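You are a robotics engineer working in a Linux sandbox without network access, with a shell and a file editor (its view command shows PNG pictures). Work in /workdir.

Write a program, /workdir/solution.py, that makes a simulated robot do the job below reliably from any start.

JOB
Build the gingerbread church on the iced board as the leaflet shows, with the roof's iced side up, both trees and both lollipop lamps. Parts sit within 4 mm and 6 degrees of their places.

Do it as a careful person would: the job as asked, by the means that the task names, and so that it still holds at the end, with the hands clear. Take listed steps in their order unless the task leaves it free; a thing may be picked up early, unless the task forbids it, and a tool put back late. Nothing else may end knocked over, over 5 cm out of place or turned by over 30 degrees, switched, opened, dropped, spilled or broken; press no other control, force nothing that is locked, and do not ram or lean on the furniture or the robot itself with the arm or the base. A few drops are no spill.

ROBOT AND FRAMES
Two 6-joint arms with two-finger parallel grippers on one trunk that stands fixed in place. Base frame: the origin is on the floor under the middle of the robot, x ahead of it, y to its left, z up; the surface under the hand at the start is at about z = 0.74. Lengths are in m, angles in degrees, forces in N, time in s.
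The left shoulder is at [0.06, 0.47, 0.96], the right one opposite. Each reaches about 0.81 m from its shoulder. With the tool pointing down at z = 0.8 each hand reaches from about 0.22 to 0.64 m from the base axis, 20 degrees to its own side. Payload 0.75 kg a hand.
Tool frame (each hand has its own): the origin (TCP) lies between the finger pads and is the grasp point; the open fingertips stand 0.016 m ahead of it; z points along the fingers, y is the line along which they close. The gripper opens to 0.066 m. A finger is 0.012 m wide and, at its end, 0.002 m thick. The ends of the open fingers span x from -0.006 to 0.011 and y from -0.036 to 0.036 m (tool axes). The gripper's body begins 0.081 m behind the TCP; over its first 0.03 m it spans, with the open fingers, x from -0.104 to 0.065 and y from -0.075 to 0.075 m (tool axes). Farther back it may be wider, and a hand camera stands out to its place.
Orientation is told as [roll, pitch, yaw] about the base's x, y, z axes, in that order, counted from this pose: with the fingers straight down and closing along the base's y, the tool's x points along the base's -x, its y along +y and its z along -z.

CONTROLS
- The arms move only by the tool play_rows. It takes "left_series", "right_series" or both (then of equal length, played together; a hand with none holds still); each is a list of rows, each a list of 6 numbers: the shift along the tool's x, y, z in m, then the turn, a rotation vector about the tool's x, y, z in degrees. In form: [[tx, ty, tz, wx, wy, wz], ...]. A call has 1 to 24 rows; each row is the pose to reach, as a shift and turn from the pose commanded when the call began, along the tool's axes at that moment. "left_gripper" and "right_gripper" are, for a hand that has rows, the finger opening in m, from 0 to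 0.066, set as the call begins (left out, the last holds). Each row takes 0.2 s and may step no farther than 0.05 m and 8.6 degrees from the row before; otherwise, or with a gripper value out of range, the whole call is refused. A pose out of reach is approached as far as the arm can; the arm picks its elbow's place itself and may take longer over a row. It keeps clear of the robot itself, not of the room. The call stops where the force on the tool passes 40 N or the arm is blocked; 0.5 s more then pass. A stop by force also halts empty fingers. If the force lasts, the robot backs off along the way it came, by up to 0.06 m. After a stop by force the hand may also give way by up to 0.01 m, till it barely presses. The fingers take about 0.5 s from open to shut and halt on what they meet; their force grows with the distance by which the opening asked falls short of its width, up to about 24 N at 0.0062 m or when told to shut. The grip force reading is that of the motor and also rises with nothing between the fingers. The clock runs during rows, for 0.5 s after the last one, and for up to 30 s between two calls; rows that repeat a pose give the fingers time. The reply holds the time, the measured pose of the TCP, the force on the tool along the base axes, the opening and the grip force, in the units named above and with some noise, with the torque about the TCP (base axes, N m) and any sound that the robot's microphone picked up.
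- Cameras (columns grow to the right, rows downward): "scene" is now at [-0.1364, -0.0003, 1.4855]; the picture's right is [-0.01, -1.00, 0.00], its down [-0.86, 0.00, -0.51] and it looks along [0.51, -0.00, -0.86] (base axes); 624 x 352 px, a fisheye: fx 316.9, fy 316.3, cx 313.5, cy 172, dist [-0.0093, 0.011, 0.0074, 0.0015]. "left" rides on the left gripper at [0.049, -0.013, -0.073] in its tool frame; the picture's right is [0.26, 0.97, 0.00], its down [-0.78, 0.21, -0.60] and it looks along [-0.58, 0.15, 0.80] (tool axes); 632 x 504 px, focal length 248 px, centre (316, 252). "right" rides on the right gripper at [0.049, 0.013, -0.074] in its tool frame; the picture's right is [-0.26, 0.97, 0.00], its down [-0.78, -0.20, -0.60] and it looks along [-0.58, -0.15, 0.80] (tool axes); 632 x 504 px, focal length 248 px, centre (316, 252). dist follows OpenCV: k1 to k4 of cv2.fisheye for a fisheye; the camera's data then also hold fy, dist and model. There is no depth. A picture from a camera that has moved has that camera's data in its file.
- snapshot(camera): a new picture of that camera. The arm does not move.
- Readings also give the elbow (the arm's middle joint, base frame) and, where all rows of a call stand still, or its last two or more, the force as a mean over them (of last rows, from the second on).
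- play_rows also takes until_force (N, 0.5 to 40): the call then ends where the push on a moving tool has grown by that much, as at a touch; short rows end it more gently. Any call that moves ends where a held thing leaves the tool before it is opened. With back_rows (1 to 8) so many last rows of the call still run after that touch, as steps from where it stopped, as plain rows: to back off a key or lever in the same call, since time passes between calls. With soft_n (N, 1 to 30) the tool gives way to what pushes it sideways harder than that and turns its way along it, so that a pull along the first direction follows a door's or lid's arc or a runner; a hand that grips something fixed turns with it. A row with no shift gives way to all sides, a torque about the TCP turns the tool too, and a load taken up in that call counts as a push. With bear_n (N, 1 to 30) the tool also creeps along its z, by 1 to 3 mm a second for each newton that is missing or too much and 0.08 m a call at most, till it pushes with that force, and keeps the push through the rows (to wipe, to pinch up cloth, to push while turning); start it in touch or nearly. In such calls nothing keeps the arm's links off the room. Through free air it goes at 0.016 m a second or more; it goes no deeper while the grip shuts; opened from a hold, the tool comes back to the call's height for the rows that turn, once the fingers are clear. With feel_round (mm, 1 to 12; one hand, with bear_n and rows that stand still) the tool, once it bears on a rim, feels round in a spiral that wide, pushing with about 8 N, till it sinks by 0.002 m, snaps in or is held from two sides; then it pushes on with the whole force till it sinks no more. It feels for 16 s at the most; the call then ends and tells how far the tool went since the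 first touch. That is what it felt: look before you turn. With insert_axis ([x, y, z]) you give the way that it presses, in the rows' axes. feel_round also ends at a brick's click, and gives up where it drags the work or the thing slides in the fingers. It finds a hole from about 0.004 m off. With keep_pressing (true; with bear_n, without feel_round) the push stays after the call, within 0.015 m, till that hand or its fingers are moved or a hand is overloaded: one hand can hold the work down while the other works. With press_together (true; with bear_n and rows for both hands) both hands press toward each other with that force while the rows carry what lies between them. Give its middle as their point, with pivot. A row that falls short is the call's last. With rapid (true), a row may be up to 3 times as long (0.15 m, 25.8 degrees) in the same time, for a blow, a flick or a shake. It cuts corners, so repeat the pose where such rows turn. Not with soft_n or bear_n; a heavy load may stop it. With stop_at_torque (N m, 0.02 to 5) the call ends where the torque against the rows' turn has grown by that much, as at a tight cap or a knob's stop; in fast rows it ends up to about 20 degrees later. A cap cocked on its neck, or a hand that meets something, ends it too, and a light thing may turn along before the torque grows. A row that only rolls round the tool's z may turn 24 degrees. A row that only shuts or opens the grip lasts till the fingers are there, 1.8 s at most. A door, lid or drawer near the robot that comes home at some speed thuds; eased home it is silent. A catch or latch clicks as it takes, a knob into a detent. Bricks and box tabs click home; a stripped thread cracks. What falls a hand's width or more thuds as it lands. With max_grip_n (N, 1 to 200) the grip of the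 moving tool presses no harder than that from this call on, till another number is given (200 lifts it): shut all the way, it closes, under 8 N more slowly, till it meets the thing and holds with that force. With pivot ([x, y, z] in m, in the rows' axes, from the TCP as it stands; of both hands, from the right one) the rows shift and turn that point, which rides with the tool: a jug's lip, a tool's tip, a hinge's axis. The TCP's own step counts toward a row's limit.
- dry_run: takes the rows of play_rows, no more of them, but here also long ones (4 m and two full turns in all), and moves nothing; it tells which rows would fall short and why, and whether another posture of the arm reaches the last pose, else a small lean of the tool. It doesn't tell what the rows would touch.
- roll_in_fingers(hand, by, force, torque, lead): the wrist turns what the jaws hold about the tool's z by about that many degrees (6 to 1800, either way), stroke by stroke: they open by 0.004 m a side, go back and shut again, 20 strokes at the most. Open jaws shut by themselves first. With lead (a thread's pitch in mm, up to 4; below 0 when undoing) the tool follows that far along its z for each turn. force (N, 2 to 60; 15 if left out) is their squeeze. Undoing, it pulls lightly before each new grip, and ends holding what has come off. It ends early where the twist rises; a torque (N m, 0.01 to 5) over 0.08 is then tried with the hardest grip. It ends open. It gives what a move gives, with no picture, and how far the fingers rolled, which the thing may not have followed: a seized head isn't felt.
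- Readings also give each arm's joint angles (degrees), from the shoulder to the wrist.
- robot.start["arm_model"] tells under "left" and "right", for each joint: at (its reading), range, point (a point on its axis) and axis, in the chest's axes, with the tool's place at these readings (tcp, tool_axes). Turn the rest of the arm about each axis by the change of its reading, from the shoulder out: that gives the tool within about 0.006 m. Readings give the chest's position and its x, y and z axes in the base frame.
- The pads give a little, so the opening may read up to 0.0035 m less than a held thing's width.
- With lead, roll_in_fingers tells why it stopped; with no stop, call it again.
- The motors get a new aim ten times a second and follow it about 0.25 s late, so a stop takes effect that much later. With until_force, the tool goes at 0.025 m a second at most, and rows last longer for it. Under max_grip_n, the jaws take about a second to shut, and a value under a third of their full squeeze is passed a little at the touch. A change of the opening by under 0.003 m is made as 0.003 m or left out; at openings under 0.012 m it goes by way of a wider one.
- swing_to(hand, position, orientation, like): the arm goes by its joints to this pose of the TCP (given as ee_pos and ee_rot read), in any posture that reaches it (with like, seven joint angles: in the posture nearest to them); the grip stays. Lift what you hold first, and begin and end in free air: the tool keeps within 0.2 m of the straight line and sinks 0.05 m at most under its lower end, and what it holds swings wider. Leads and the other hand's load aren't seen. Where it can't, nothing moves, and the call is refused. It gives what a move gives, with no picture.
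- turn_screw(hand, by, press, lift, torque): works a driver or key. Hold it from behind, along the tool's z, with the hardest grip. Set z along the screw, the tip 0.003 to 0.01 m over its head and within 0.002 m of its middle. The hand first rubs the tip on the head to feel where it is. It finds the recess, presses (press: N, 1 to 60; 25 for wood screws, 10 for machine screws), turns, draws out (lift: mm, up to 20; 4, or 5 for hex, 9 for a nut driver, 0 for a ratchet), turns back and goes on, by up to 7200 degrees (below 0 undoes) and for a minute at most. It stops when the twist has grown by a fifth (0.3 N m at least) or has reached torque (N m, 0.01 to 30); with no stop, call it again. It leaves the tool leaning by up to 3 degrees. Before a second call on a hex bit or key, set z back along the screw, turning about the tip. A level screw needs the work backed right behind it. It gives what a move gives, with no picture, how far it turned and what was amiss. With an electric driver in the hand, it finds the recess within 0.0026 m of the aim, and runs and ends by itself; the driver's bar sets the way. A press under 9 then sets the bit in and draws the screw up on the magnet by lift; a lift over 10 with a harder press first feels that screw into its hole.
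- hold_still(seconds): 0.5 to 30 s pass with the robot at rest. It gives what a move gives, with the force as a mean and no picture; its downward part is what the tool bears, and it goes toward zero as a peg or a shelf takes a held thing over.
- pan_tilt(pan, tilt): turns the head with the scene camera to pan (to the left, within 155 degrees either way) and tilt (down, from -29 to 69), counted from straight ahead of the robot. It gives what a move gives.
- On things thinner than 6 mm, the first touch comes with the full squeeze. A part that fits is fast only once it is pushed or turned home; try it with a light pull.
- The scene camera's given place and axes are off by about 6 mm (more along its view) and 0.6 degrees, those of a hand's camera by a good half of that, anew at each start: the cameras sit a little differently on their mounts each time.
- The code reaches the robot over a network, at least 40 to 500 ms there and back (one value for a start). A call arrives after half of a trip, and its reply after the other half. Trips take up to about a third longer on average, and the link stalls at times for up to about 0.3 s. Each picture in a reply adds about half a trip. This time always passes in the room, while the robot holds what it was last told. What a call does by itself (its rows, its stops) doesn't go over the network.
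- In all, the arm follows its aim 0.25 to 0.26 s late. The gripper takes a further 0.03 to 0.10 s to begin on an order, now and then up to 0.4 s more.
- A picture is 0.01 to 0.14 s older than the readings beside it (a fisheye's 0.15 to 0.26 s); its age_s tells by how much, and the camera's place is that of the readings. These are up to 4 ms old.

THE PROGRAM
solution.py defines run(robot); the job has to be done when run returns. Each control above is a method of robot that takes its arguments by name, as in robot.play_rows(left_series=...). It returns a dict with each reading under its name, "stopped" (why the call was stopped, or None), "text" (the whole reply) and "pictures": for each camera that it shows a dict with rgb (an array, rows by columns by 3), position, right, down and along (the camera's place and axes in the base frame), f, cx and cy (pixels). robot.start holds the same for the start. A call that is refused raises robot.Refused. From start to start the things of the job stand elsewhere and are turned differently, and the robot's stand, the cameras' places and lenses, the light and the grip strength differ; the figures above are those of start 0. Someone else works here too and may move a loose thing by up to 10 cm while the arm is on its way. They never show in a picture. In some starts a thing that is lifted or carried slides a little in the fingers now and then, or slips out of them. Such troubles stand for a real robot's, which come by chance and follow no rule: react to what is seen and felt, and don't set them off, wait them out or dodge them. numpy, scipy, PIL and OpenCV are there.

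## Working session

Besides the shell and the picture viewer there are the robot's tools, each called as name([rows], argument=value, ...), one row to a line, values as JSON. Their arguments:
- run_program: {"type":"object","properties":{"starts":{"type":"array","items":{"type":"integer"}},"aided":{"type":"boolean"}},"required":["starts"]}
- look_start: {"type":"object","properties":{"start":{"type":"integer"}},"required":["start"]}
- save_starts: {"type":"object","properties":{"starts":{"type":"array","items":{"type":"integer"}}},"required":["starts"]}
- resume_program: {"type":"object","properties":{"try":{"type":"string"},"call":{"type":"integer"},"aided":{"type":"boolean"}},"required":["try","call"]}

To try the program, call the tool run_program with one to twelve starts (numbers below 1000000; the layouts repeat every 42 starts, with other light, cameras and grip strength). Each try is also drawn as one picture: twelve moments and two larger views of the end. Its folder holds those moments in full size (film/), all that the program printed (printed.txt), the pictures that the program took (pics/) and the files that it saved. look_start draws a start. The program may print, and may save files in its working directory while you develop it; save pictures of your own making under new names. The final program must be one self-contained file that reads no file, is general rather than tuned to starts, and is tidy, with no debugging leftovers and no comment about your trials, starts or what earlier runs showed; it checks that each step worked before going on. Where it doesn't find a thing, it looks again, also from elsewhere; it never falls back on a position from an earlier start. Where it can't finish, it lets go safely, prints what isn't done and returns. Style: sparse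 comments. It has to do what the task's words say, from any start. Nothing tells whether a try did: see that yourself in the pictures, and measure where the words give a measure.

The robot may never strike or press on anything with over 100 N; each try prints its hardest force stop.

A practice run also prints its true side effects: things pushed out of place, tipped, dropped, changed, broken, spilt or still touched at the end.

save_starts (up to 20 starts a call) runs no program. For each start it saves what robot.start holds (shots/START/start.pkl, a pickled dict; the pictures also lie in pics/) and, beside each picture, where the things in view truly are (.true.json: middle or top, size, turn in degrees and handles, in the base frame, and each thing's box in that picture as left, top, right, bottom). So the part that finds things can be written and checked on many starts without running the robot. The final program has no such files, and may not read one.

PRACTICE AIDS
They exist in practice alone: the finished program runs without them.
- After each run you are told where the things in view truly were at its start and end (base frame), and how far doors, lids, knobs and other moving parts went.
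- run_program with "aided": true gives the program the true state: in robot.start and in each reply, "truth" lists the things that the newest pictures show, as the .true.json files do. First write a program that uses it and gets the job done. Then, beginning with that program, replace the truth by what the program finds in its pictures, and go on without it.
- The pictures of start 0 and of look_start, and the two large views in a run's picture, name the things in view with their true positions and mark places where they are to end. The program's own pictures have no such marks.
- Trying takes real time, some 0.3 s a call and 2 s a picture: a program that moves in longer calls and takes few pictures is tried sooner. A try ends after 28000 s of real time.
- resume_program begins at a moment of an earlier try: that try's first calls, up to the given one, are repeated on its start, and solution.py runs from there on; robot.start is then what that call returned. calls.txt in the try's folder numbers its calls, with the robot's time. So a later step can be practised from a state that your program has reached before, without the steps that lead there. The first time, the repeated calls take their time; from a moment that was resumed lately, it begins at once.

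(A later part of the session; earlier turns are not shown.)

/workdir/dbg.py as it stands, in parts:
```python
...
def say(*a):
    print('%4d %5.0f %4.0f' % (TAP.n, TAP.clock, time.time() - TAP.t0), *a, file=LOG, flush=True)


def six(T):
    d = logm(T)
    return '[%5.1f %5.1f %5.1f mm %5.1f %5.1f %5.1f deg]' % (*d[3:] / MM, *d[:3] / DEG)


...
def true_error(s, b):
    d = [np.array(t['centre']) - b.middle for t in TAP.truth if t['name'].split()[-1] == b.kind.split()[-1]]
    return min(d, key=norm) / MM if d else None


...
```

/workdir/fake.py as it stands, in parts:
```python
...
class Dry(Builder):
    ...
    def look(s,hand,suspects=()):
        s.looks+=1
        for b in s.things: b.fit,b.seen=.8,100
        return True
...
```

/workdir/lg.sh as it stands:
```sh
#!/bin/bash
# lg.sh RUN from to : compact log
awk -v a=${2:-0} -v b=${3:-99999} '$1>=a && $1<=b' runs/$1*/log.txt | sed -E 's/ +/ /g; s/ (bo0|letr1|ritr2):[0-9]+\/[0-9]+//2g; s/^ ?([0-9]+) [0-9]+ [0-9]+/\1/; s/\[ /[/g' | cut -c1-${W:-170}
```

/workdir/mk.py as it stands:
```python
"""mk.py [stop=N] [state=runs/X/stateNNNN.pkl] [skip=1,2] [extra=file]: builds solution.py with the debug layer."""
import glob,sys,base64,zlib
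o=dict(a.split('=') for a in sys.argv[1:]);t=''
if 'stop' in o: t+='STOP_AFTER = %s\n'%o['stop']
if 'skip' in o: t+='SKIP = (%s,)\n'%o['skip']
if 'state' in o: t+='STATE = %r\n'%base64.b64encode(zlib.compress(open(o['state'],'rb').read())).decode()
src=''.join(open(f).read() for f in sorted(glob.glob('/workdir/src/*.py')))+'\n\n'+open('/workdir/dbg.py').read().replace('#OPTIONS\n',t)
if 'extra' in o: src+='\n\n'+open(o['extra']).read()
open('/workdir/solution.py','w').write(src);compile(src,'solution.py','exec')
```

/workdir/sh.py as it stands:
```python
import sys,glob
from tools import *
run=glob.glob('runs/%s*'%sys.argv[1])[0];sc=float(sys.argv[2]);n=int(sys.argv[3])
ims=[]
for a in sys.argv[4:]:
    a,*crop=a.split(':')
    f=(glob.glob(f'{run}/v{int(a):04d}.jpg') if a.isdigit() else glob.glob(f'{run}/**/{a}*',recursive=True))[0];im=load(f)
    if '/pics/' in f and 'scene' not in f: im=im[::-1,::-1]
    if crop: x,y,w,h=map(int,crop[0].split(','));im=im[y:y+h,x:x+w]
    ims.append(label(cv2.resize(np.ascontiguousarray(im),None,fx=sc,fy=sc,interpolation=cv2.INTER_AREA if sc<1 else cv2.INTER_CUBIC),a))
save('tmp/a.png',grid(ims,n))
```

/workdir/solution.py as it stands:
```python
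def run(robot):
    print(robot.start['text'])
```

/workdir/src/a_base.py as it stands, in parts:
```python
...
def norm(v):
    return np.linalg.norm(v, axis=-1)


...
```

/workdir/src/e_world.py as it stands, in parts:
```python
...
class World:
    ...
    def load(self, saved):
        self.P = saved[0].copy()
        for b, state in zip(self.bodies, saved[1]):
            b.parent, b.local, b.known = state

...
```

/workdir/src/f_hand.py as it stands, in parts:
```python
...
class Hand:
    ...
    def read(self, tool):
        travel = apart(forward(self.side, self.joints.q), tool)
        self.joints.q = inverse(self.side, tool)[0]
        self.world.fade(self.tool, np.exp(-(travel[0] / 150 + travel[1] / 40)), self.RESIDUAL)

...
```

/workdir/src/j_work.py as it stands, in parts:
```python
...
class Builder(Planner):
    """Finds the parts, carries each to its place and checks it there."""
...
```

View /workdir/tmp/a.png

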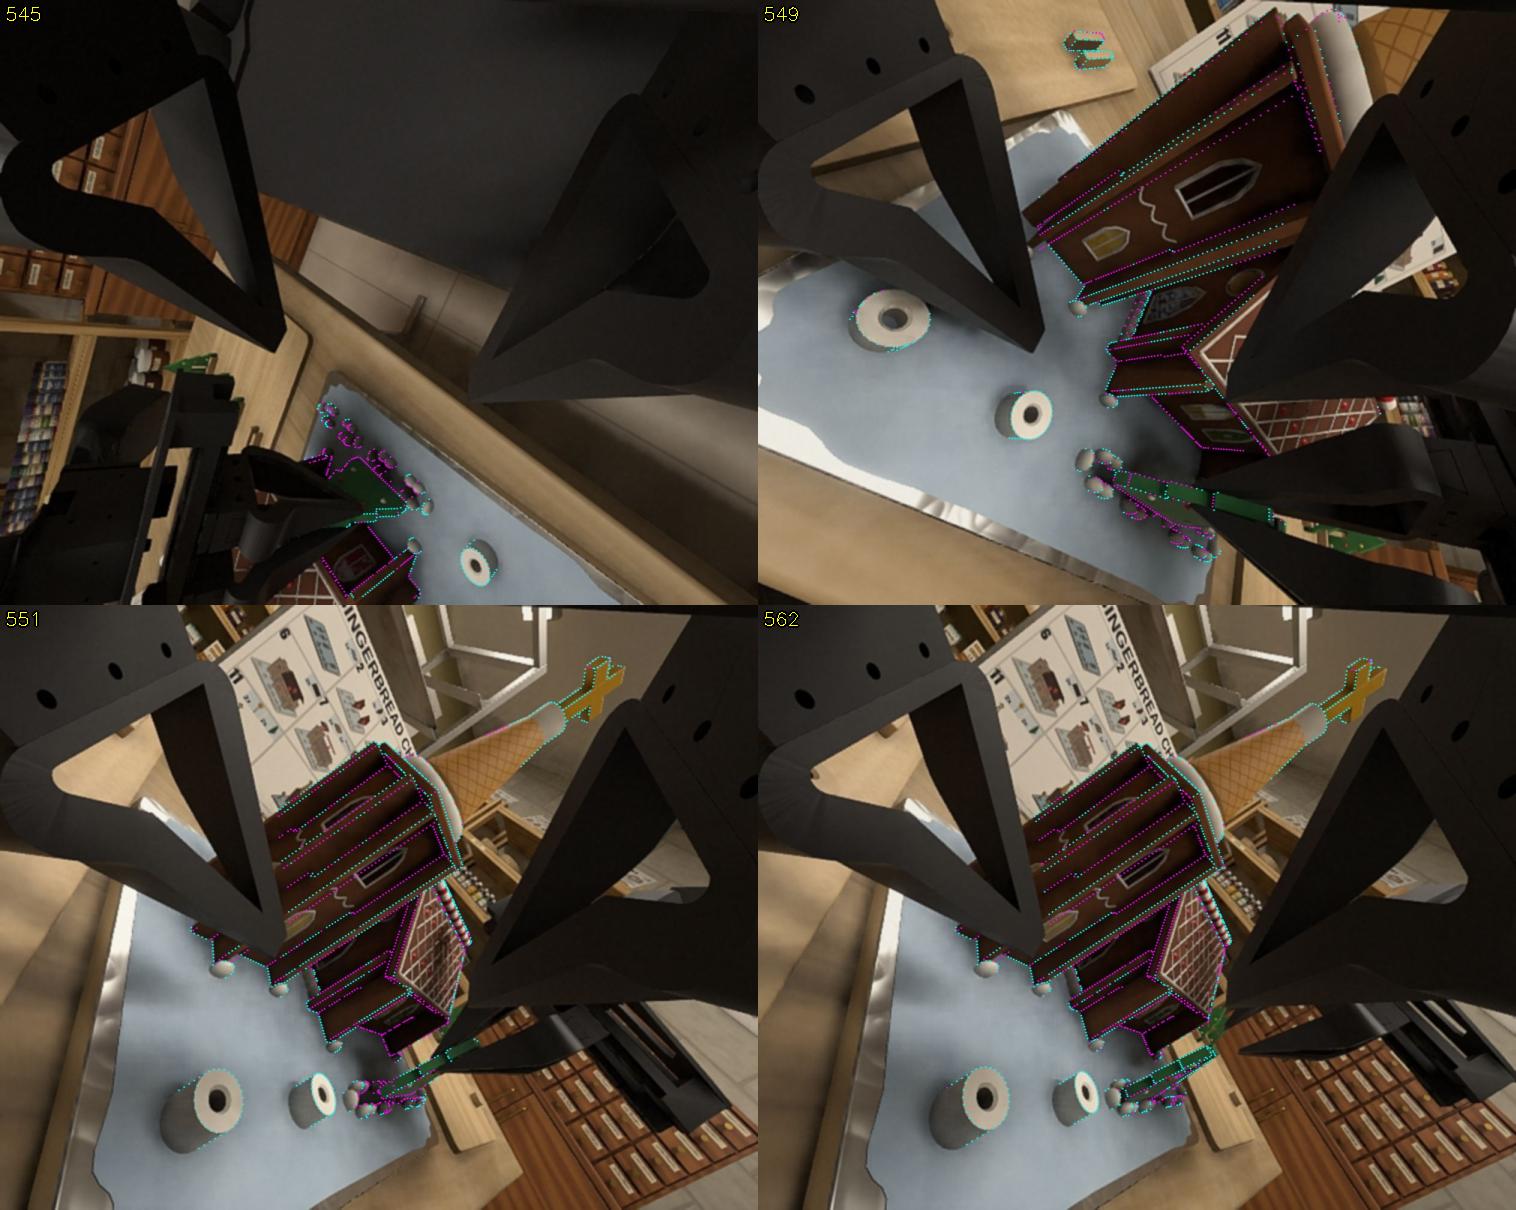

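```bash
cd /workdir && W=190 ./lg.sh 029 651 748 | grep -v uncertainty | sed -E 's/ (nawa|ga|ropa|caca|lotowa|uptowa|lotrha|uptrha|cr|ca|sp)[0-9]+:[0-9]+\/[0-9]+//g' | cut -c1-150; python3 -c "
import json,glob
t=json.load(open(glob.glob('shots/0/pics/*scene*.true.json')[0]))
print([x for x in (t if isinstance(t,list) else t['things']) if 'lolli' in x['name']])"
```

```text
651 line l off [0.3 0.2 -0.0 mm -0.1 0.2 0.1 deg] f [5.3 0.7 -4.3] 
651 plan l [-10. -0. 65.] dir [0.71 0. -0.71] release [0.0 0.0 0.0 mm 0.0 -0.0 150.0 deg] 
654 look l bo0:56/88 lo22:56/46 
656 look r bo0:54/135 sp20:72/
656 measure_held lollipop in hand [-10.2 0.2 64.4 mm 166.0 1.0 67.8 deg] true-est [-29.38 408.48 -65.88] (7.6s)
657 line l off [0.6 1.3 -0.3 mm 0.3 0.3 -0.2 deg] f [-0.2 -1.2 1.2] part [-1.6 0.5 15.7 mm -0.3 0.3 -0.2 deg] 
658 line l off [0.3 -0.3 1.7 mm -0.1 0.1 -0.2 deg] f [-3.1 7.2 3.2] part [0.4 0.1 -0.3 mm -0.1 -0.1 -0.2 deg] 
660 grip l 27 -> 27.0 
661 line l off [0.3 -0.2 -1.0 mm -0.2 -0.2 0.2 deg] f [-1.4 6.4 1. ] 
662 look r bo0:64/134 sp20:69
663 look l bo0:58/140 lo22:58/77 
663 placed 16 lollipop [-3.5 -2.2 -1.3 mm 6.7 -2.4 -0.0 deg] true-est [-22.93 402.49 -37.09]
668 look l bo0:65/169 lo22:67/79 
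669 confirm lollipop True true-est [-23.45 402.94 -37.73] (4.9s)
671 look l bo0:64/148 lo22:57/75 
672 grip l 34 -> 34.0 
673 line l off [0.2 0.6 -0.1 mm 0.3 -0.1 -0.4 deg] f [1.2 0.2 2.5] 
674 line l off [-0.3 0.4 -0.4 mm 0.1 -0.0 0.1 deg] f [-0.4 0.5 1.2] 
675 grip l 0 -> 13.1 
675 take lollipop [0.3 -0.0 1.0 mm 0.0 0.0 0.0 deg] (5.8s)
676 line l off [-1.8 2.0 0.3 mm 0.5 0.1 0.1 deg] f [-5.7 6.2 2.6] 
678 grip l 27 -> 27.0 
679 line l off [0.4 -0.2 1.6 mm -0.2 -0.1 0.2 deg] f [0.5 -1.4 -3.4] 
680 look r 
681 look l bo0:56/119 lo22:55/73 
681 straighten lollipop [1.4 1.4 -1.7 mm -2.9 2.0 -0.0 deg] (12.0s)
684 look l bo0:70/112 lo22:69/90 
685 confirm lollipop True true-est [-32.16 407.36 -38.18] (4.9s)
687 look l bo0:62/198 lo22:62/93 
688 grip l 34 -> 34.0 
689 line l off [0.5 1.2 -0.7 mm -0.0 0.1 -0.0 deg] f [-0.1 -1.9 2. ] 
690 line l off [0.2 1.0 -1.2 mm 0.1 0.1 -0.2 deg] f [-3. 4.9 1.5] 
691 grip l 0 -> 13.1 
691 take lollipop [-0.4 -0.0 0.8 mm 0.0 0.1 0.0 deg] (6.0s)
692 line l off [2.3 0.8 0.3 mm 0.2 0.2 0.2 deg] f [3.8 -5.3 -1.6] 
694 grip l 27 -> 27.2 
695 line l off [-0.3 1.7 -1.8 mm 0.3 -0.1 -0.0 deg] f [3.1 -2.9 -1.8] 
696 look r 
697 look l bo0:62/212 lo22:62/89 
697 straighten lollipop [0.4 3.0 -0.2 mm -6.7 0.7 -0.0 deg] (12.5s)
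700 look l bo0:72/151 lo22:55/86 
701 confirm lollipop True true-est [-35.96 405.52 -38.01] (4.7s)
701 checkpoint 701
701 ===== 17 lollipop
703 look l letr1:56/52 lo21:83/105 
704 confirm lollipop True true-est [-1.2 -3.3 -0.06] 
704 plan l [-9. -0. 67.] dir [0.87 -0. -0.5 ] release [0.0 0.0 0.0 mm -0.0 0.0 -30.0 deg] 
706 look l letr1:56/119 lo21:81/117 
707 grip l 34 -> 34.0 
708 line l off [-0.2 -0.4 -0.4 mm -0.2 -0.1 -0.2 deg] f [0.3 1.6 1.9] 
709 line l off [-1.3 0.6 0.4 mm -0.3 0.1 -0.1 deg] f [1.3 0.7 1.8] 
710 grip l 0 -> 13.7 
710 take lollipop [1.1 -0.0 0.5 mm 0.0 0.2 -0.0 deg] (4.1s)
711 line l off [0.6 0.3 0.4 mm -0.1 -0.1 -0.1 deg] f [0. -1.1 -3.7] 
711 plan l [-9. -0. 66.] dir [0.86 -0. -0.5 ] release [0.0 0.0 0.0 mm -0.0 0.0 -30.0 deg] 
714 look l bo0:67/142 lo21:66/101 lo22:55/103 
717 look r bo0:66/141 lo21:79/93 lo22:70/87 
717 measure_held lollipop in hand [-8.1 -0.0 67.0 mm -0.4 120.3 -0.8 deg] true-est [-4.24 -3.74 0.75] (6.8s)
718 line l off [0.1 -0.9 0.5 mm -0.3 -0.2 -0.1 deg] f [-2.7 1.2 2.7] part [1.2 0.1 16.5 mm 0.1 -0.3 -0.1 deg] 
719 line l off [0.2 0.2 0.6 mm -0.3 0.0 0.2 deg] f [-2.7 1.4 3.1] part [0.1 0.2 -1.3 mm -0.1 -0.3 0.2 deg] 
721 grip l 27 -> 27.4 
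722 line l off [1.0 -1.2 -0.1 mm -0.3 -0.3 -0.0 deg] f [1. -0.5 -3.7] 
723 look r bo0:68/130 lo21:76/93 lo22:69/88 
724 look l bo0:72/150 lo21:55/117 lo22:61/81 
724 placed 17 lollipop [-0.3 0.3 -0.3 mm -6.9 -5.0 -0.1 deg] true-est [-4.27 -3.64 -0.16]
730 look l bo0:71/87 lo21:73/68 
731 confirm lollipop True true-est [-4.42 -3.67 -0.13] 
733 look l bo0:66/125 lo21:62/89 lo22:52/124 
733 FAILED in close_on the lollipop is not where it was
733 FAILED in take the lollipop is not where it was
733 FAILED in straighten the lollipop is not where it was
736 look l bo0:69/143 lo21:77/102 lo22:67/
739 look l bo0:63/226 lo21:52/92 lo22:63/83 
740 confirm lollipop True true-est [-4.5 -3.45 -0.09] (11.0s)
742 look l bo0:64/117 lo21:62/90 lo22:47/124 
742 FAILED in close_on the lollipop is not where it was
742 FAILED in take the lollipop is not where it was
742 FAILED in straighten the lollipop is not where it was
745 look l bo0:60/104 lo21:74
747 look l bo0:69/181 sp20:
748 confirm lollipop True true-est [-4.27 -3.42 0.33] (9.1s)
748 checkpoint 748
748 ===== 18 upper tree half
748 plan r [18. -0. 34.] dir [-0.26 0. -0.97] release [0.0 0.0 0.0 mm 0.0 0.0 180.0 deg] 
[{'name': 'lollipop', 'centre': [0.306, 0.5, 0.746], 'size': [0.018, 0.018, 0.069], 'yaw': 135.0, 'tilt': 83, 'foot_top_z': [0.731, 0.762], 'box': [138, 163, 151, 180]}]
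```

```bash
cd /workdir && python3 sh.py 029 0.6 2 703 706 733 742 && tail -5 runs/029*/printed.txt; ls runs/029*/pics | tail -8
```

```text
Trying again: the lollipop is not where it was
Trying again: the lollipop is not where it was
calls 840 real 641 s cpu 185
895_right.json
895_right.png
898_left.json
898_left.png
907_left.json
907_left.png
908_right.json
908_right.png
```

View /workdir/tmp/a.png

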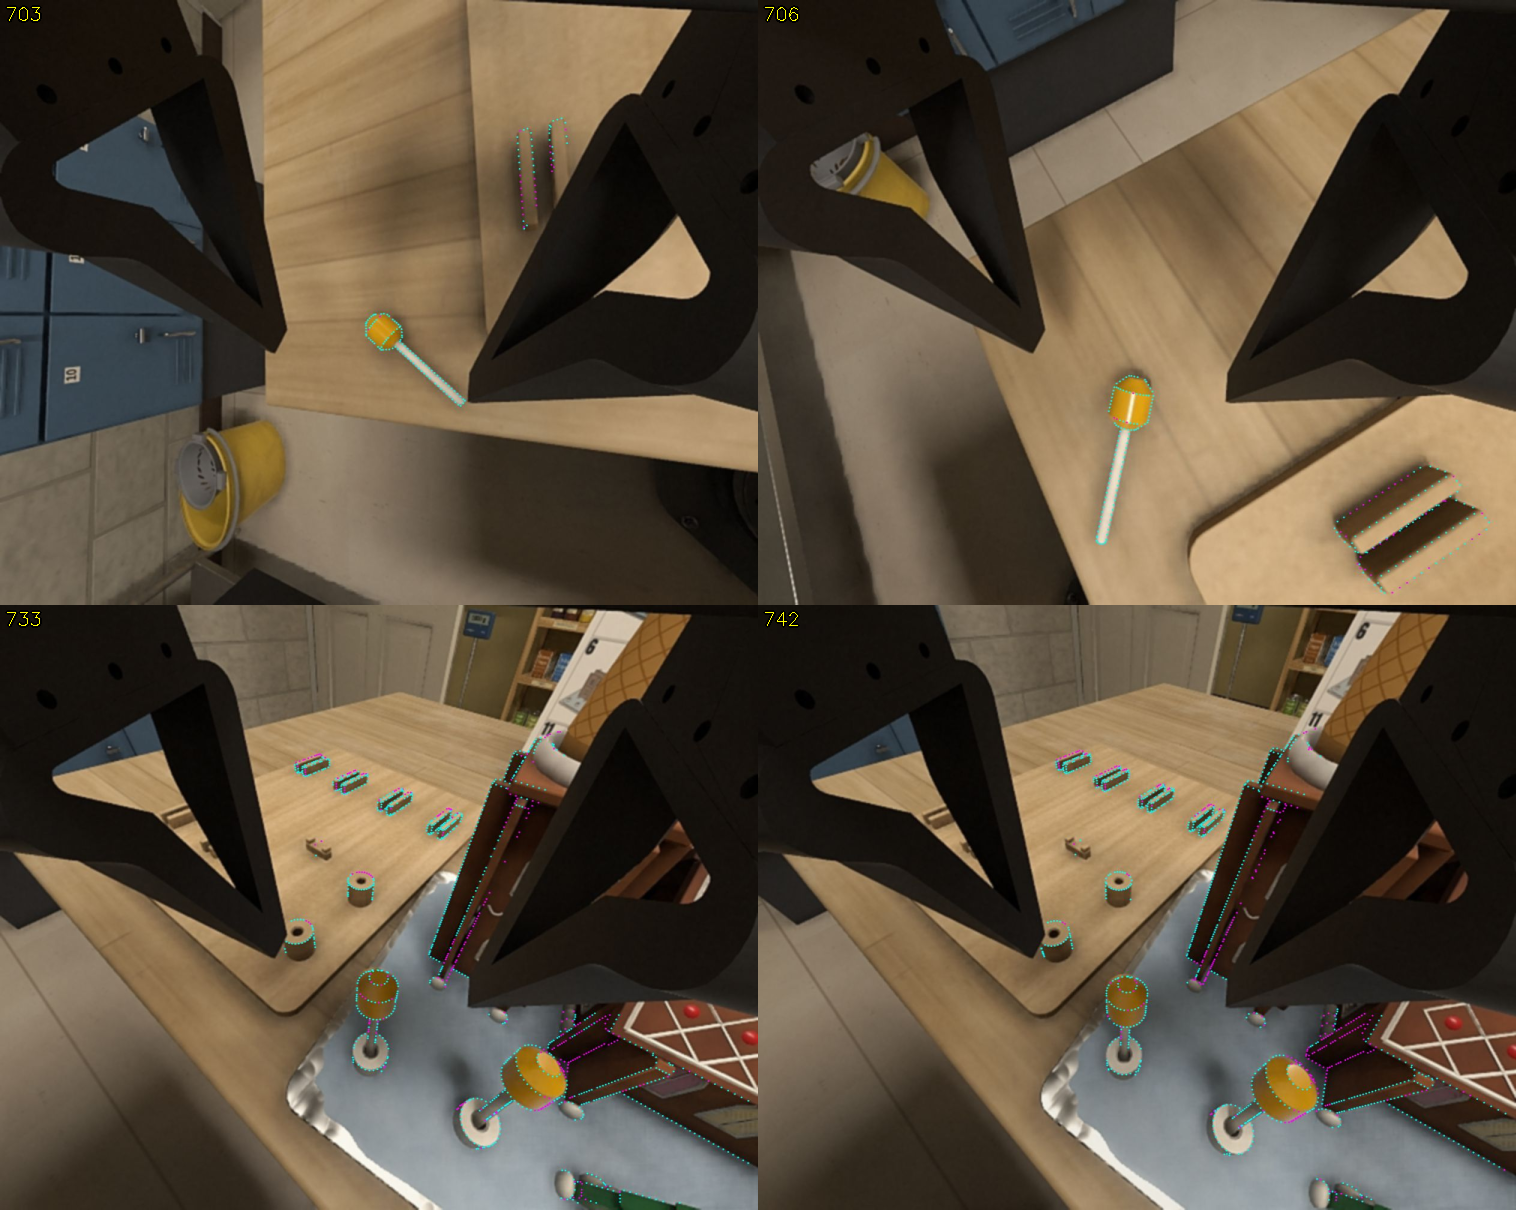

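```bash
cd /workdir && cat tools.py | head -30; python3 - <<'E'
import json,glob
for n in range(42):
    out=set()
    for f in glob.glob('shots/%d/pics/*.true.json'%n):
        t=json.load(open(f)); t=t if isinstance(t,list) else t['things']
        out|={(tuple(x['centre']),x.get('tilt'),x['yaw']) for x in t if 'lolli' in x['name']}
    print(n,out)
E
```

```text
import json,pickle,numpy as np,cv2
def truth(s):
    th={}
    for c in ['scene','left','right']:
        for t in json.load(open(f'shots/{s}/pics/000_{c}.true.json'))['things']:
            th[(t['name'],tuple(t['centre']))]=t
    return [th[k] for k in sorted(th)]
def start(s): return pickle.load(open(f'shots/{s}/start.pkl','rb'))
def save(name,rgb): cv2.imwrite(name,np.ascontiguousarray(rgb[...,::-1]))
def grid(ims,n):
    h=max(i.shape[0] for i in ims);w=max(i.shape[1] for i in ims)
    rows=(len(ims)+n-1)//n
    o=np.zeros((rows*h,n*w,3),np.uint8)
    for k,i in enumerate(ims):
        o[k//n*h:k//n*h+i.shape[0],k%n*w:k%n*w+i.shape[1]]=i
    return o
def label(im,t):
    im=np.ascontiguousarray(im).copy();cv2.putText(im,str(t),(5,20),0,0.6,(0,0,0),3);cv2.putText(im,str(t),(5,20),0,0.6,(255,255,0),1);return im
def load(f): return cv2.imread(f)[...,::-1]
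def sheet(files,out,n=3,rot=True,scale=1):
    ims=[]
    for f in files:
        im=load(f)
        if rot and 'scene' not in f: im=im[::-1,::-1]
        if scale!=1: im=cv2.resize(np.ascontiguousarray(im),None,fx=scale,fy=scale,interpolation=cv2.INTER_CUBIC)
        ims.append(label(im,f.split('/')[-1]))
    save(out,grid(ims,n))
def log(run): return pickle.load(open(f'runs/{run}/log.pkl','rb'))
def snaps(run): return [(e[1],e[2],e[3]['pictures'][e[1]],e[3]) for e in log(run) if e[0]=='snap']
def show(S,ids,out,n=3,scale=1):
0 {((0.306, 0.5, 0.746), 83, 135.0)}
1 {((0.439, 0.579, 0.749), 92, 52.0)}
2 {((0.442, 0.216, 0.757), 90, 159.0)}
3 {((0.267, 0.218, 0.757), 90, -19.0)}
4 {((0.383, 0.315, 0.757), 90, 96.0)}
5 {((0.25, 0.33, 0.782), 0, -90.0)}
6 {((0.316, 0.172, 0.746), 83, 38.0)}
7 {((0.282, 0.341, 0.757), 90, 164.0)}
8 {((0.345, 0.264, 0.757), 90, 82.0)}
9 {((0.368, 0.221, 0.757), 90, -93.0)}
10 {((0.323, 0.317, 0.757), 90, -32.0)}
11 {((0.382, 0.228, 0.757), 90, -55.0)}
12 {((0.297, 0.302, 0.75), 93, -1.0)}
13 {((0.338, 0.212, 0.757), 90, -77.0)}
14 {((0.361, 0.123, 0.749), 90, 100.0)}
15 {((0.307, 0.314, 0.757), 90, -75.0)}
16 {((0.389, 0.391, 0.749), 90, 75.0)}
17 {((0.247, 0.407, 0.757), 90, 112.0)}
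18 {((0.275, 0.492, 0.757), 90, -114.0)}
19 {((0.275, 0.368, 0.757), 90, 87.0)}
20 {((0.286, 0.363, 0.757), 90, 75.0)}
21 {((0.328, 0.305, 0.751), 94, -155.0)}
22 {((0.313, 0.179, 0.757), 90, -171.0)}
23 {((0.438, 0.402, 0.757), 90, 161.0)}
24 {((0.394, 0.282, 0.757), 90, 125.0)}
25 {((0.347, 0.23, 0.757), 90, -171.0)}
26 {((0.297, 0.205, 0.757), 90, -102.0)}
27 {((0.368, 0.272, 0.757), 90, 115.0)}
28 {((0.298, 0.191, 0.751), 74, 145.0)}
29 {((0.417, 0.21, 0.757), 90, 121.0)}
30 {((0.287, 0.284, 0.754), 83, -142.0)}
31 {((0.378, 0.229, 0.757), 90, 163.0)}
32 {((0.25, 0.298, 0.757), 90, 124.0)}
33 {((0.287, 0.247, 0.757), 90, 149.0)}
34 {((0.379, 0.34, 0.757), 90, 82.0)}
35 {((0.25, 0.33, 0.782), 0, -90.0)}
36 {((0.25, 0.43, 0.782), 0, -90.0)}
37 {((0.446, 0.22, 0.757), 90, 152.0)}
38 {((0.379, 0.307, 0.757), 90, 89.0)}
39 {((0.321, 0.38, 0.757), 90, -34.0)}
40 {((0.3, 0.28, 0.782), 0, -90.0)}
41 {((0.436, 0.259, 0.751), 95, 3.0)}
```

```bash
cd /workdir && cat fake.py; cat t4.py; cat dev.py
```

```text
"""Kinematic stand-in for the robot, with vision replaced by the truth: tests planning only."""
from dev import *
import warnings;warnings.simplefilter("ignore")
class Fake:
    class Refused(Exception): pass
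    def __init__(s,n):
        s.start=start(n);s.T={d:read_tool(s.start,d) for d in SIDES};s.open={d:.066 for d in SIDES};s.calls=0;s.rows=0;s.width=6
    def reply(s):
        r={'stopped':None,'text':''};s.calls+=1
        for d in SIDES:
            r[d+'_ee_pos']=s.T[d][:3,3].tolist();r[d+'_ee_rot']=Rotation.from_matrix((s.T[d]@DOWN)[:3,:3]).as_euler('xyz',degrees=True).tolist();r[d+'_opening']=s.open[d]
        return r
    def pan_tilt(s,**k): return s.reply()
    def swing_to(s,hand,position,orientation,like):
        s.T[hand]=pose(Rotation.from_euler('xyz',orientation,degrees=True).as_matrix(),position)@DOWN;return s.reply()
    def play_rows(s,**k):
        for d in SIDES:
            if d+'_series' in k:
                R=np.array(k[d+'_series']);P=[EYE]+[expm(np.r_[r[3:]*DEG,r[:3]]) for r in R];s.rows+=len(R)
                for a,b in zip(P,P[1:]):
                    mm,dg=apart(a,b);assert mm<50 and dg<8.6,(mm,dg)
                s.T[d]=s.T[d]@P[-1]
                if d+'_gripper' in k: s.open[d]=k[d+'_gripper'] or (s.width-2)*MM
        return s.reply()
LAY=pickle.load(open('tmp/loose.pkl','rb')) if os.path.exists('tmp/loose.pkl') else {}
class Dry(Builder):
    def __init__(s,n):
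        super().__init__(Fake(n));s.n=n;s.notes=[];s.looks=0
        for h in s.hands: h.lead[:]=0;h.learn=lambda *a:None
    def survey(s):
        L=true_layout(s.n)
        for h in s.hands: s.anchor(h,s.home(h))
        for b in [s.board]+s.trays: s.world.attach(b,None,L[b.kind],level(.3,1))
        for b in s.parts: b.known=b.parent is not None
        for b,T in zip(s.parts[-4:],loose_poses(s.n,L)): s.world.attach(b,None,T,level(1,1))
        s.leaflet_anchor=s.trays[0].pose;s.surveyed=True
    def look(s,hand,suspects=()):
        s.looks+=1
        for b in s.things: b.fit,b.seen=.8,100
        return True
    def watch(s,hand,focus,bodies,error,distances=(140,270),suspects=(),**limits):
        v=s.viewpoints(hand,focus,distances,3,**limits)
        if not any(s.travel(hand,q,66) for q in v): s.notes.append('noview')
        s.world.P*=1e-3
        return s.look(hand)
    def close_on(s,hand,body,G,width): s.robot.width=width;super().close_on(hand,body,G,width)
    def plan(s,part,goal):
        t=time.time();holds,rel=super().plan(part,goal)
        if part.parent not in [h.tool for h in s.hands]: s.notes.append(''.join(h[0].side[0].upper() for h in holds)+('(%.0f)'%(time.time()-t) if time.time()-t>5 else ''))
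        return holds,rel
def rest(kind,R,xy,z0):
    T=R.copy();T[:3,3]=np.r_[xy,z0-apply(R,SHAPES[kind].corners)[:,2].min()];return T
def loose_poses(n,L):
    out=[L['right tray']@shift(-230,-20,6),L['right tray']@shift(-230,-110,0)];rng=np.random.default_rng(n)
    if n%42 in (11,18,20,28,41): out[1]=L['right tray']@rest('spire',turn('z',rng.uniform(0,360))@turn('y',99),[-.23,-.11],0)
    lol=LAY[n%42][:2];out+=lol
    for x in (-145,-210)[:2-len(lol)]: out.append(L['left tray']@shift(x,0,0))
    return out
if __name__=='__main__':
    for n in map(int,sys.argv[1:]):
        t=time.time();B=Dry(n);B.survey();x0=B.board.pose[0,3]
        try:
            B.draw_board_near()
            for g in B.goals: B.tidy_up();B.install(g)
        except Failed as e: B.notes.append('FAILED '+str(e))
        print(n,'bx %.3f->%.3f by %.2f'%(x0,B.board.pose[0,3],B.board.pose[1,3]),' '.join(B.notes),'calls',B.robot.calls,'rows',B.robot.rows,'%.0fs'%(time.time()-t),flush=True)
from fake import *
STAGES=[]
_init=Stage.__init__
def init(s,*a): _init(s,*a);STAGES.append(s)
Stage.__init__=init
def setup(n,upto):
    B=Dry(n);B.survey();B.draw_board_near()
    for g in B.goals[:upto]:
        p=min([p for p in B.parts if p.kind==g.kind and p not in [x.part for x in B.goals]],key=lambda p:norm(p.middle-B.board.middle))
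        B.world.attach(p,B.board,B.board.pose@g.at,spread(.1,.1));g.part=p
    return B
if __name__=='__main__':
  for a in sys.argv[1:]:
    n,k=map(int,a.split(':'));B=setup(n,k);g=B.goals[k]
    for p in [p for p in B.parts if p.kind==g.kind and p not in [x.part for x in B.goals]]:
        try: r=[h[0].side[0] for h in B.plan(p,g)[0]]
        except Failed as e: r=str(e)
        place,pick=STAGES[-2:];out=[]
        for st in (pick,place):
            reach=np.isfinite(st.options.min(1)).sum(1)
            for h in (0,1):
                for gi in np.nonzero(np.isfinite(st.options[h].min(0)))[0]: st.check(h,gi)
            out.append('%s->%s'%(reach,np.isfinite(st.costs).sum(1)))
        print(n,k,g.kind,(p.middle*1000).round(),p.pose[:3,2].round(1),'goal',(g.target(B.board)[:3,3]*1000).round(),r,'pick',out[0],'place',out[1],flush=True)
import sys,pickle,time,glob,os
os.environ['OMP_NUM_THREADS']='1'
for f in sorted(glob.glob('/workdir/src/*.py')): exec(compile(open(f).read(),f,'exec'))
from tools import snaps,save,grid,label,log,start,truth,load
np.set_printoptions(suppress=True,linewidth=200,precision=2)
def draw(pic,found,scale=1,flip=True):
    im=cv2.resize(np.clip(pic.rgb,0,255).astype(np.uint8),None,fx=scale,fy=scale,interpolation=cv2.INTER_CUBIC)
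    for o in found.values():
        for p,ww in zip(o.pixels,getattr(o,'weight',np.ones(len(o.pixels)))): cv2.circle(im,tuple((((p+.5)*scale-.5)*16).round().astype(int)),int(6*scale),(0,255,255) if ww>.4 else (255,0,255),-1,cv2.LINE_AA,4)
    return np.ascontiguousarray(im[::-1,::-1]) if flip else im
def true_layout(s):
    t=truth(s);g=lambda n:[x for x in t if x['name']==n]
    nv=sorted(g('nave wall'),key=lambda x:x['centre'][1])[0];tw=sorted(g('tower wall'),key=lambda x:-x['centre'][1]);b=g('iced cake board')[0]
    d=np.array(tw[0]['centre'])-tw[3]['centre'];yaw=np.arctan2(-d[0],d[1])/DEG
    P=lambda c,y:shift(c[0]*1e3,c[1]*1e3,748)@turn('z',y)
    return {'left tray':P(nv['centre'],nv['yaw']),'right tray':P(tw[0]['centre'],yaw),'board':shift(z=2)@P(b['centre'],b['yaw'])}
```

```bash
cd /workdir && python3 - <<'E'
s=open('dbg.py').read()
s=s.replace("""    d = [np.array(t['centre']) - b.middle for t in TAP.truth if t['name'].split()[-1] == b.kind.split()[-1]]
    return min(d, key=norm) / MM if d else None""","""    d = [(np.array(t['centre']) - b.middle, t.get('tilt'), t['yaw']) for t in TAP.truth if t['name'].split()[-1] == b.kind.split()[-1]]
    d = min(d, key=lambda x: norm(x[0])) if d else None
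    return '%s tilt %s yaw %s' % ((d[0] / MM).round(1), d[1], d[2]) if d and norm(d[0]) < 0.05 else '-'""")
open('dbg.py','w').write(s)
E
cat > tmp/x1.py <<'E'
inner_leave = Builder.leave
def leave(s, goal, hand):
    inner_leave(s, goal, hand)
    for k in range(2):
        say('truth', [(t['centre'], t.get('tilt'), t['yaw']) for t in TAP.truth if 'lolli' in t['name']], 'est', six(inv(goal.at) @ goal.part.local))
        s.robot.hold_still(seconds=10)
        s.look(hand, [goal.part])
Builder.leave = leave
E
python3 mk.py skip=0,1,2,3,4,5,6,7,8,9,10,11,12,13,14,15,18,19 extra=tmp/x1.py
```

```text
(no output)
```

run_program(starts=[3,5,10], aided=true)

```text
start 3: the program ran to its end; ended at 560 s after 202 calls; force stops 0; side effects: church lamp broken; church lamp broken; church lamp is still touched; picture: runs/030_start3/film.png
truly, at the start (base frame, m): iced cake board middle [0.405, 0.03, 0.751], turned -90.0 degrees; gingerbread gable middle [0.46, 0.43, 0.804], turned 0.0 degrees; nave wall middle [0.46, 0.296, 0.781], turned 0.0 degrees; roof panel middle [0.29, 0.43, 0.785], turned 0.0 degrees; tower wall middle [0.506, -0.162, 0.81], turned 5.0 degrees; tower wall middle [0.517, -0.296, 0.81], turned 5.0 degrees; cookie tree half middle [0.391, -0.172, 0.779], turned 5.0 degrees; cookie tree half middle [0.402, -0.306, 0.785], turned 5.0 degrees; lollipop middle [0.267, 0.218, 0.757], turned -19.0 degrees; gingerbread gable middle [0.46, 0.364, 0.804], turned 0.0 degrees; nave wall middle [0.46, 0.23, 0.781], turned 0.0 degrees; roof panel middle [0.29, 0.364, 0.785], turned 0.0 degrees; tower wall middle [0.511, -0.228, 0.81], turned 5.0 degrees; tower wall middle [0.523, -0.362, 0.81], turned 5.0 degrees; cookie tree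 half middle [0.397, -0.238, 0.779], turned 5.0 degrees; cookie tree half middle [0.408, -0.371, 0.785], turned 5.0 degrees
truly, at the end (base frame, m): iced cake board middle [0.361, 0.031, 0.751], turned -90.0 degrees; gingerbread gable middle [0.46, 0.43, 0.804], turned 0.0 degrees; nave wall middle [0.46, 0.296, 0.781], turned 0.0 degrees; roof panel middle [0.29, 0.43, 0.785], turned 0.0 degrees; tower wall middle [0.506, -0.162, 0.81], turned 5.0 degrees; tower wall middle [0.517, -0.296, 0.81], turned 5.0 degrees; cookie tree half middle [0.391, -0.172, 0.779], turned 5.0 degrees; cookie tree half middle [0.402, -0.306, 0.785], turned 5.0 degrees; lollipop middle [0.303, -0.099, 0.935], turned -18.0 degrees; gingerbread gable middle [0.46, 0.364, 0.804], turned 0.0 degrees; nave wall middle [0.46, 0.23, 0.781], turned 0.0 degrees; roof panel middle [0.29, 0.364, 0.785], turned 0.0 degrees; tower wall middle [0.511, -0.228, 0.81], turned 5.0 degrees; tower wall middle [0.523, -0.362, 0.81], turned 5.0 degrees; cookie tree half middle [0.397, -0.238, 0.779], turned 5.0 degrees; cookie tree half middle [0.408, -0.371, 0.785], turned 5.0 degrees
Trying again: the lollipop is not where it was
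Trying again: the lollipop is not where it was
Trying again: the fingers missed the lollipop
Trying again: the lollipop is not where it was
Trying again: the fingers missed the lollipop
Trying again: the fingers missed the lollipop
Trying again: the fingers missed the lollipop
Trying again: things do not look as expected around the held lollipop
Traceback (most recent call last):
  File "solution.py", line 2021, in run
    builder.build()
    ~~~~~~~~~~~~~^^
  File "solution.py", line 1842, in build
    raise Failed('the %s could not be put in its place' % goal.kind)
<run_path>.Failed: the lollipop could not be put in its place

calls 202 real 324 s cpu 78

start 5: the program ran to its end; ended at 890 s after 309 calls; force stops 0; side effects: church lamp broken; church lamp is still touched; picture: runs/030_start5/film.png
truly, at the start (base frame, m): iced cake board middle [0.36, 0.137, 0.751], turned 93.0 degrees; gingerbread gable middle [0.46, 0.53, 0.804], turned 0.0 degrees; nave wall middle [0.46, 0.396, 0.781], turned 0.0 degrees; roof panel middle [0.29, 0.53, 0.785], turned 0.0 degrees; tower wall middle [0.484, -0.073, 0.81], turned -3.0 degrees; tower wall middle [0.478, -0.207, 0.81], turned -3.0 degrees; cookie tree half middle [0.369, -0.068, 0.779], turned -3.0 degrees; cookie tree half middle [0.363, -0.202, 0.785], turned -3.0 degrees; lollipop middle [0.25, 0.33, 0.782], turned -90.0 degrees; gingerbread gable middle [0.46, 0.464, 0.804], turned 0.0 degrees; nave wall middle [0.46, 0.33, 0.781], turned 0.0 degrees; roof panel middle [0.29, 0.464, 0.785], turned 0.0 degrees; tower wall middle [0.481, -0.139, 0.81], turned -3.0 degrees; tower wall middle [0.474, -0.273, 0.81], turned -3.0 degrees; cookie tree half middle [0.366, -0.134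, 0.779], turned -3.0 degrees; cookie tree half middle [0.36, -0.267, 0.785], turned -3.0 degrees
truly, at the end (base frame, m): iced cake board middle [0.36, 0.138, 0.751], turned 93.0 degrees; gingerbread gable middle [0.46, 0.53, 0.804], turned 0.0 degrees; nave wall middle [0.46, 0.396, 0.781], turned 0.0 degrees; roof panel middle [0.29, 0.53, 0.785], turned 0.0 degrees; tower wall middle [0.484, -0.073, 0.81], turned -3.0 degrees; tower wall middle [0.478, -0.207, 0.81], turned -3.0 degrees; cookie tree half middle [0.369, -0.068, 0.779], turned -3.0 degrees; cookie tree half middle [0.363, -0.202, 0.785], turned -3.0 degrees; lollipop middle [0.434, 0.086, 0.784], turned -33.0 degrees; gingerbread gable middle [0.46, 0.464, 0.804], turned 0.0 degrees; nave wall middle [0.46, 0.33, 0.781], turned 0.0 degrees; roof panel middle [0.29, 0.464, 0.785], turned 0.0 degrees; tower wall middle [0.481, -0.139, 0.81], turned -3.0 degrees; tower wall middle [0.474, -0.273, 0.81], turned -3.0 degrees; cookie tree half middle [0.366, -0.134, 0.779], turned -3.0 degrees; cookie tree half middle [0.36, -0.267, 0.785], turned -3.0 degrees
Trying again: the fingers missed the lollipop
Trying again: the fingers missed the lollipop
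Trying again: the fingers missed the lollipop
Trying again: no way to carry the lollipop
Trying again: the fingers missed the lollipop
Trying again: the fingers missed the lollipop
Trying again: things do not look as expected around the held lollipop
Trying again: things do not look as expected around the held lollipop
Trying again: things do not look as expected around the held lollipop
Trying again: things do not look as expected around the held lollipop
Trying again: things do not look as expected around the held lollipop
Traceback (most recent call last):
  File "solution.py", line 2021, in run
    builder.build()
    ~~~~~~~~~~~~~^^
  File "solution.py", line 1842, in build
    raise Failed('the %s could not be put in its place' % goal.kind)
<run_path>.Failed: the lollipop could not be put in its place

calls 309 real 508 s cpu 125

start 10: the program ran to its end; ended at 849 s after 291 calls; force stops 0; side effects: church lamp broken; church lamp broken; picture: runs/030_start10/film.png
truly, at the start (base frame, m): iced cake board middle [0.474, 0.139, 0.751], turned -90.0 degrees; gingerbread gable middle [0.51, 0.53, 0.804], turned 0.0 degrees; nave wall middle [0.51, 0.396, 0.781], turned 0.0 degrees; roof panel middle [0.34, 0.53, 0.785], turned 0.0 degrees; tower wall middle [0.522, -0.067, 0.81], turned 0.0 degrees; tower wall middle [0.522, -0.201, 0.81], turned 0.0 degrees; cookie tree half middle [0.407, -0.067, 0.779], turned 0.0 degrees; cookie tree half middle [0.407, -0.201, 0.785], turned 0.0 degrees; lollipop middle [0.323, 0.317, 0.757], turned -32.0 degrees; gingerbread gable middle [0.51, 0.464, 0.804], turned 0.0 degrees; nave wall middle [0.51, 0.33, 0.781], turned 0.0 degrees; roof panel middle [0.34, 0.464, 0.785], turned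 0.0 degrees; tower wall middle [0.522, -0.133, 0.81], turned 0.0 degrees; tower wall middle [0.522, -0.267, 0.81], turned 0.0 degrees; cookie tree half middle [0.407, -0.133, 0.779], turned 0.0 degrees; cookie tree half middle [0.407, -0.267, 0.785], turned 0.0 degrees
truly, at the end (base frame, m): iced cake board middle [0.387, 0.123, 0.751], turned -87.0 degrees; gingerbread gable middle [0.51, 0.53, 0.804], turned 0.0 degrees; nave wall middle [0.51, 0.396, 0.781], turned 0.0 degrees; roof panel middle [0.34, 0.53, 0.785], turned 0.0 degrees; tower wall middle [0.522, -0.067, 0.81], turned 0.0 degrees; tower wall middle [0.522, -0.201, 0.81], turned 0.0 degrees; cookie tree half middle [0.407, -0.067, 0.779], turned 0.0 degrees; cookie tree half middle [0.407, -0.201, 0.785], turned 0.0 degrees; lollipop middle [0.296, 0.175, 0.755], turned -38.0 degrees; gingerbread gable middle [0.51, 0.464, 0.804], turned 0.0 degrees; nave wall middle [0.51, 0.33, 0.781], turned 0.0 degrees; roof panel middle [0.34, 0.464, 0.785], turned 0.0 degrees; tower wall middle [0.522, -0.133, 0.81], turned 0.0 degrees; tower wall middle [0.522, -0.267, 0.81], turned 0.0 degrees; cookie tree half middle [0.407, -0.133, 0.779], turned 0.0 degrees; cookie tree half middle [0.407, -0.267, 0.785], turned 0.0 degrees
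Trying again: the lollipop is not where it was
Trying again: the lollipop is not where it was
Trying again: the lollipop is not where it was
Trying again: a lollipop was not found
Traceback (most recent call last):
  File "solution.py", line 2021, in run
    builder.build()
    ~~~~~~~~~~~~~^^
  File "solution.py", line 1842, in build
    raise Failed('the %s could not be put in its place' % goal.kind)
<run_path>.Failed: the lollipop could not be put in its place

calls 291 real 431 s cpu 120
```

```bash
cd /workdir; ls runs | tail -4
```

```text
029_start0
030_start10
030_start3
030_start5
```

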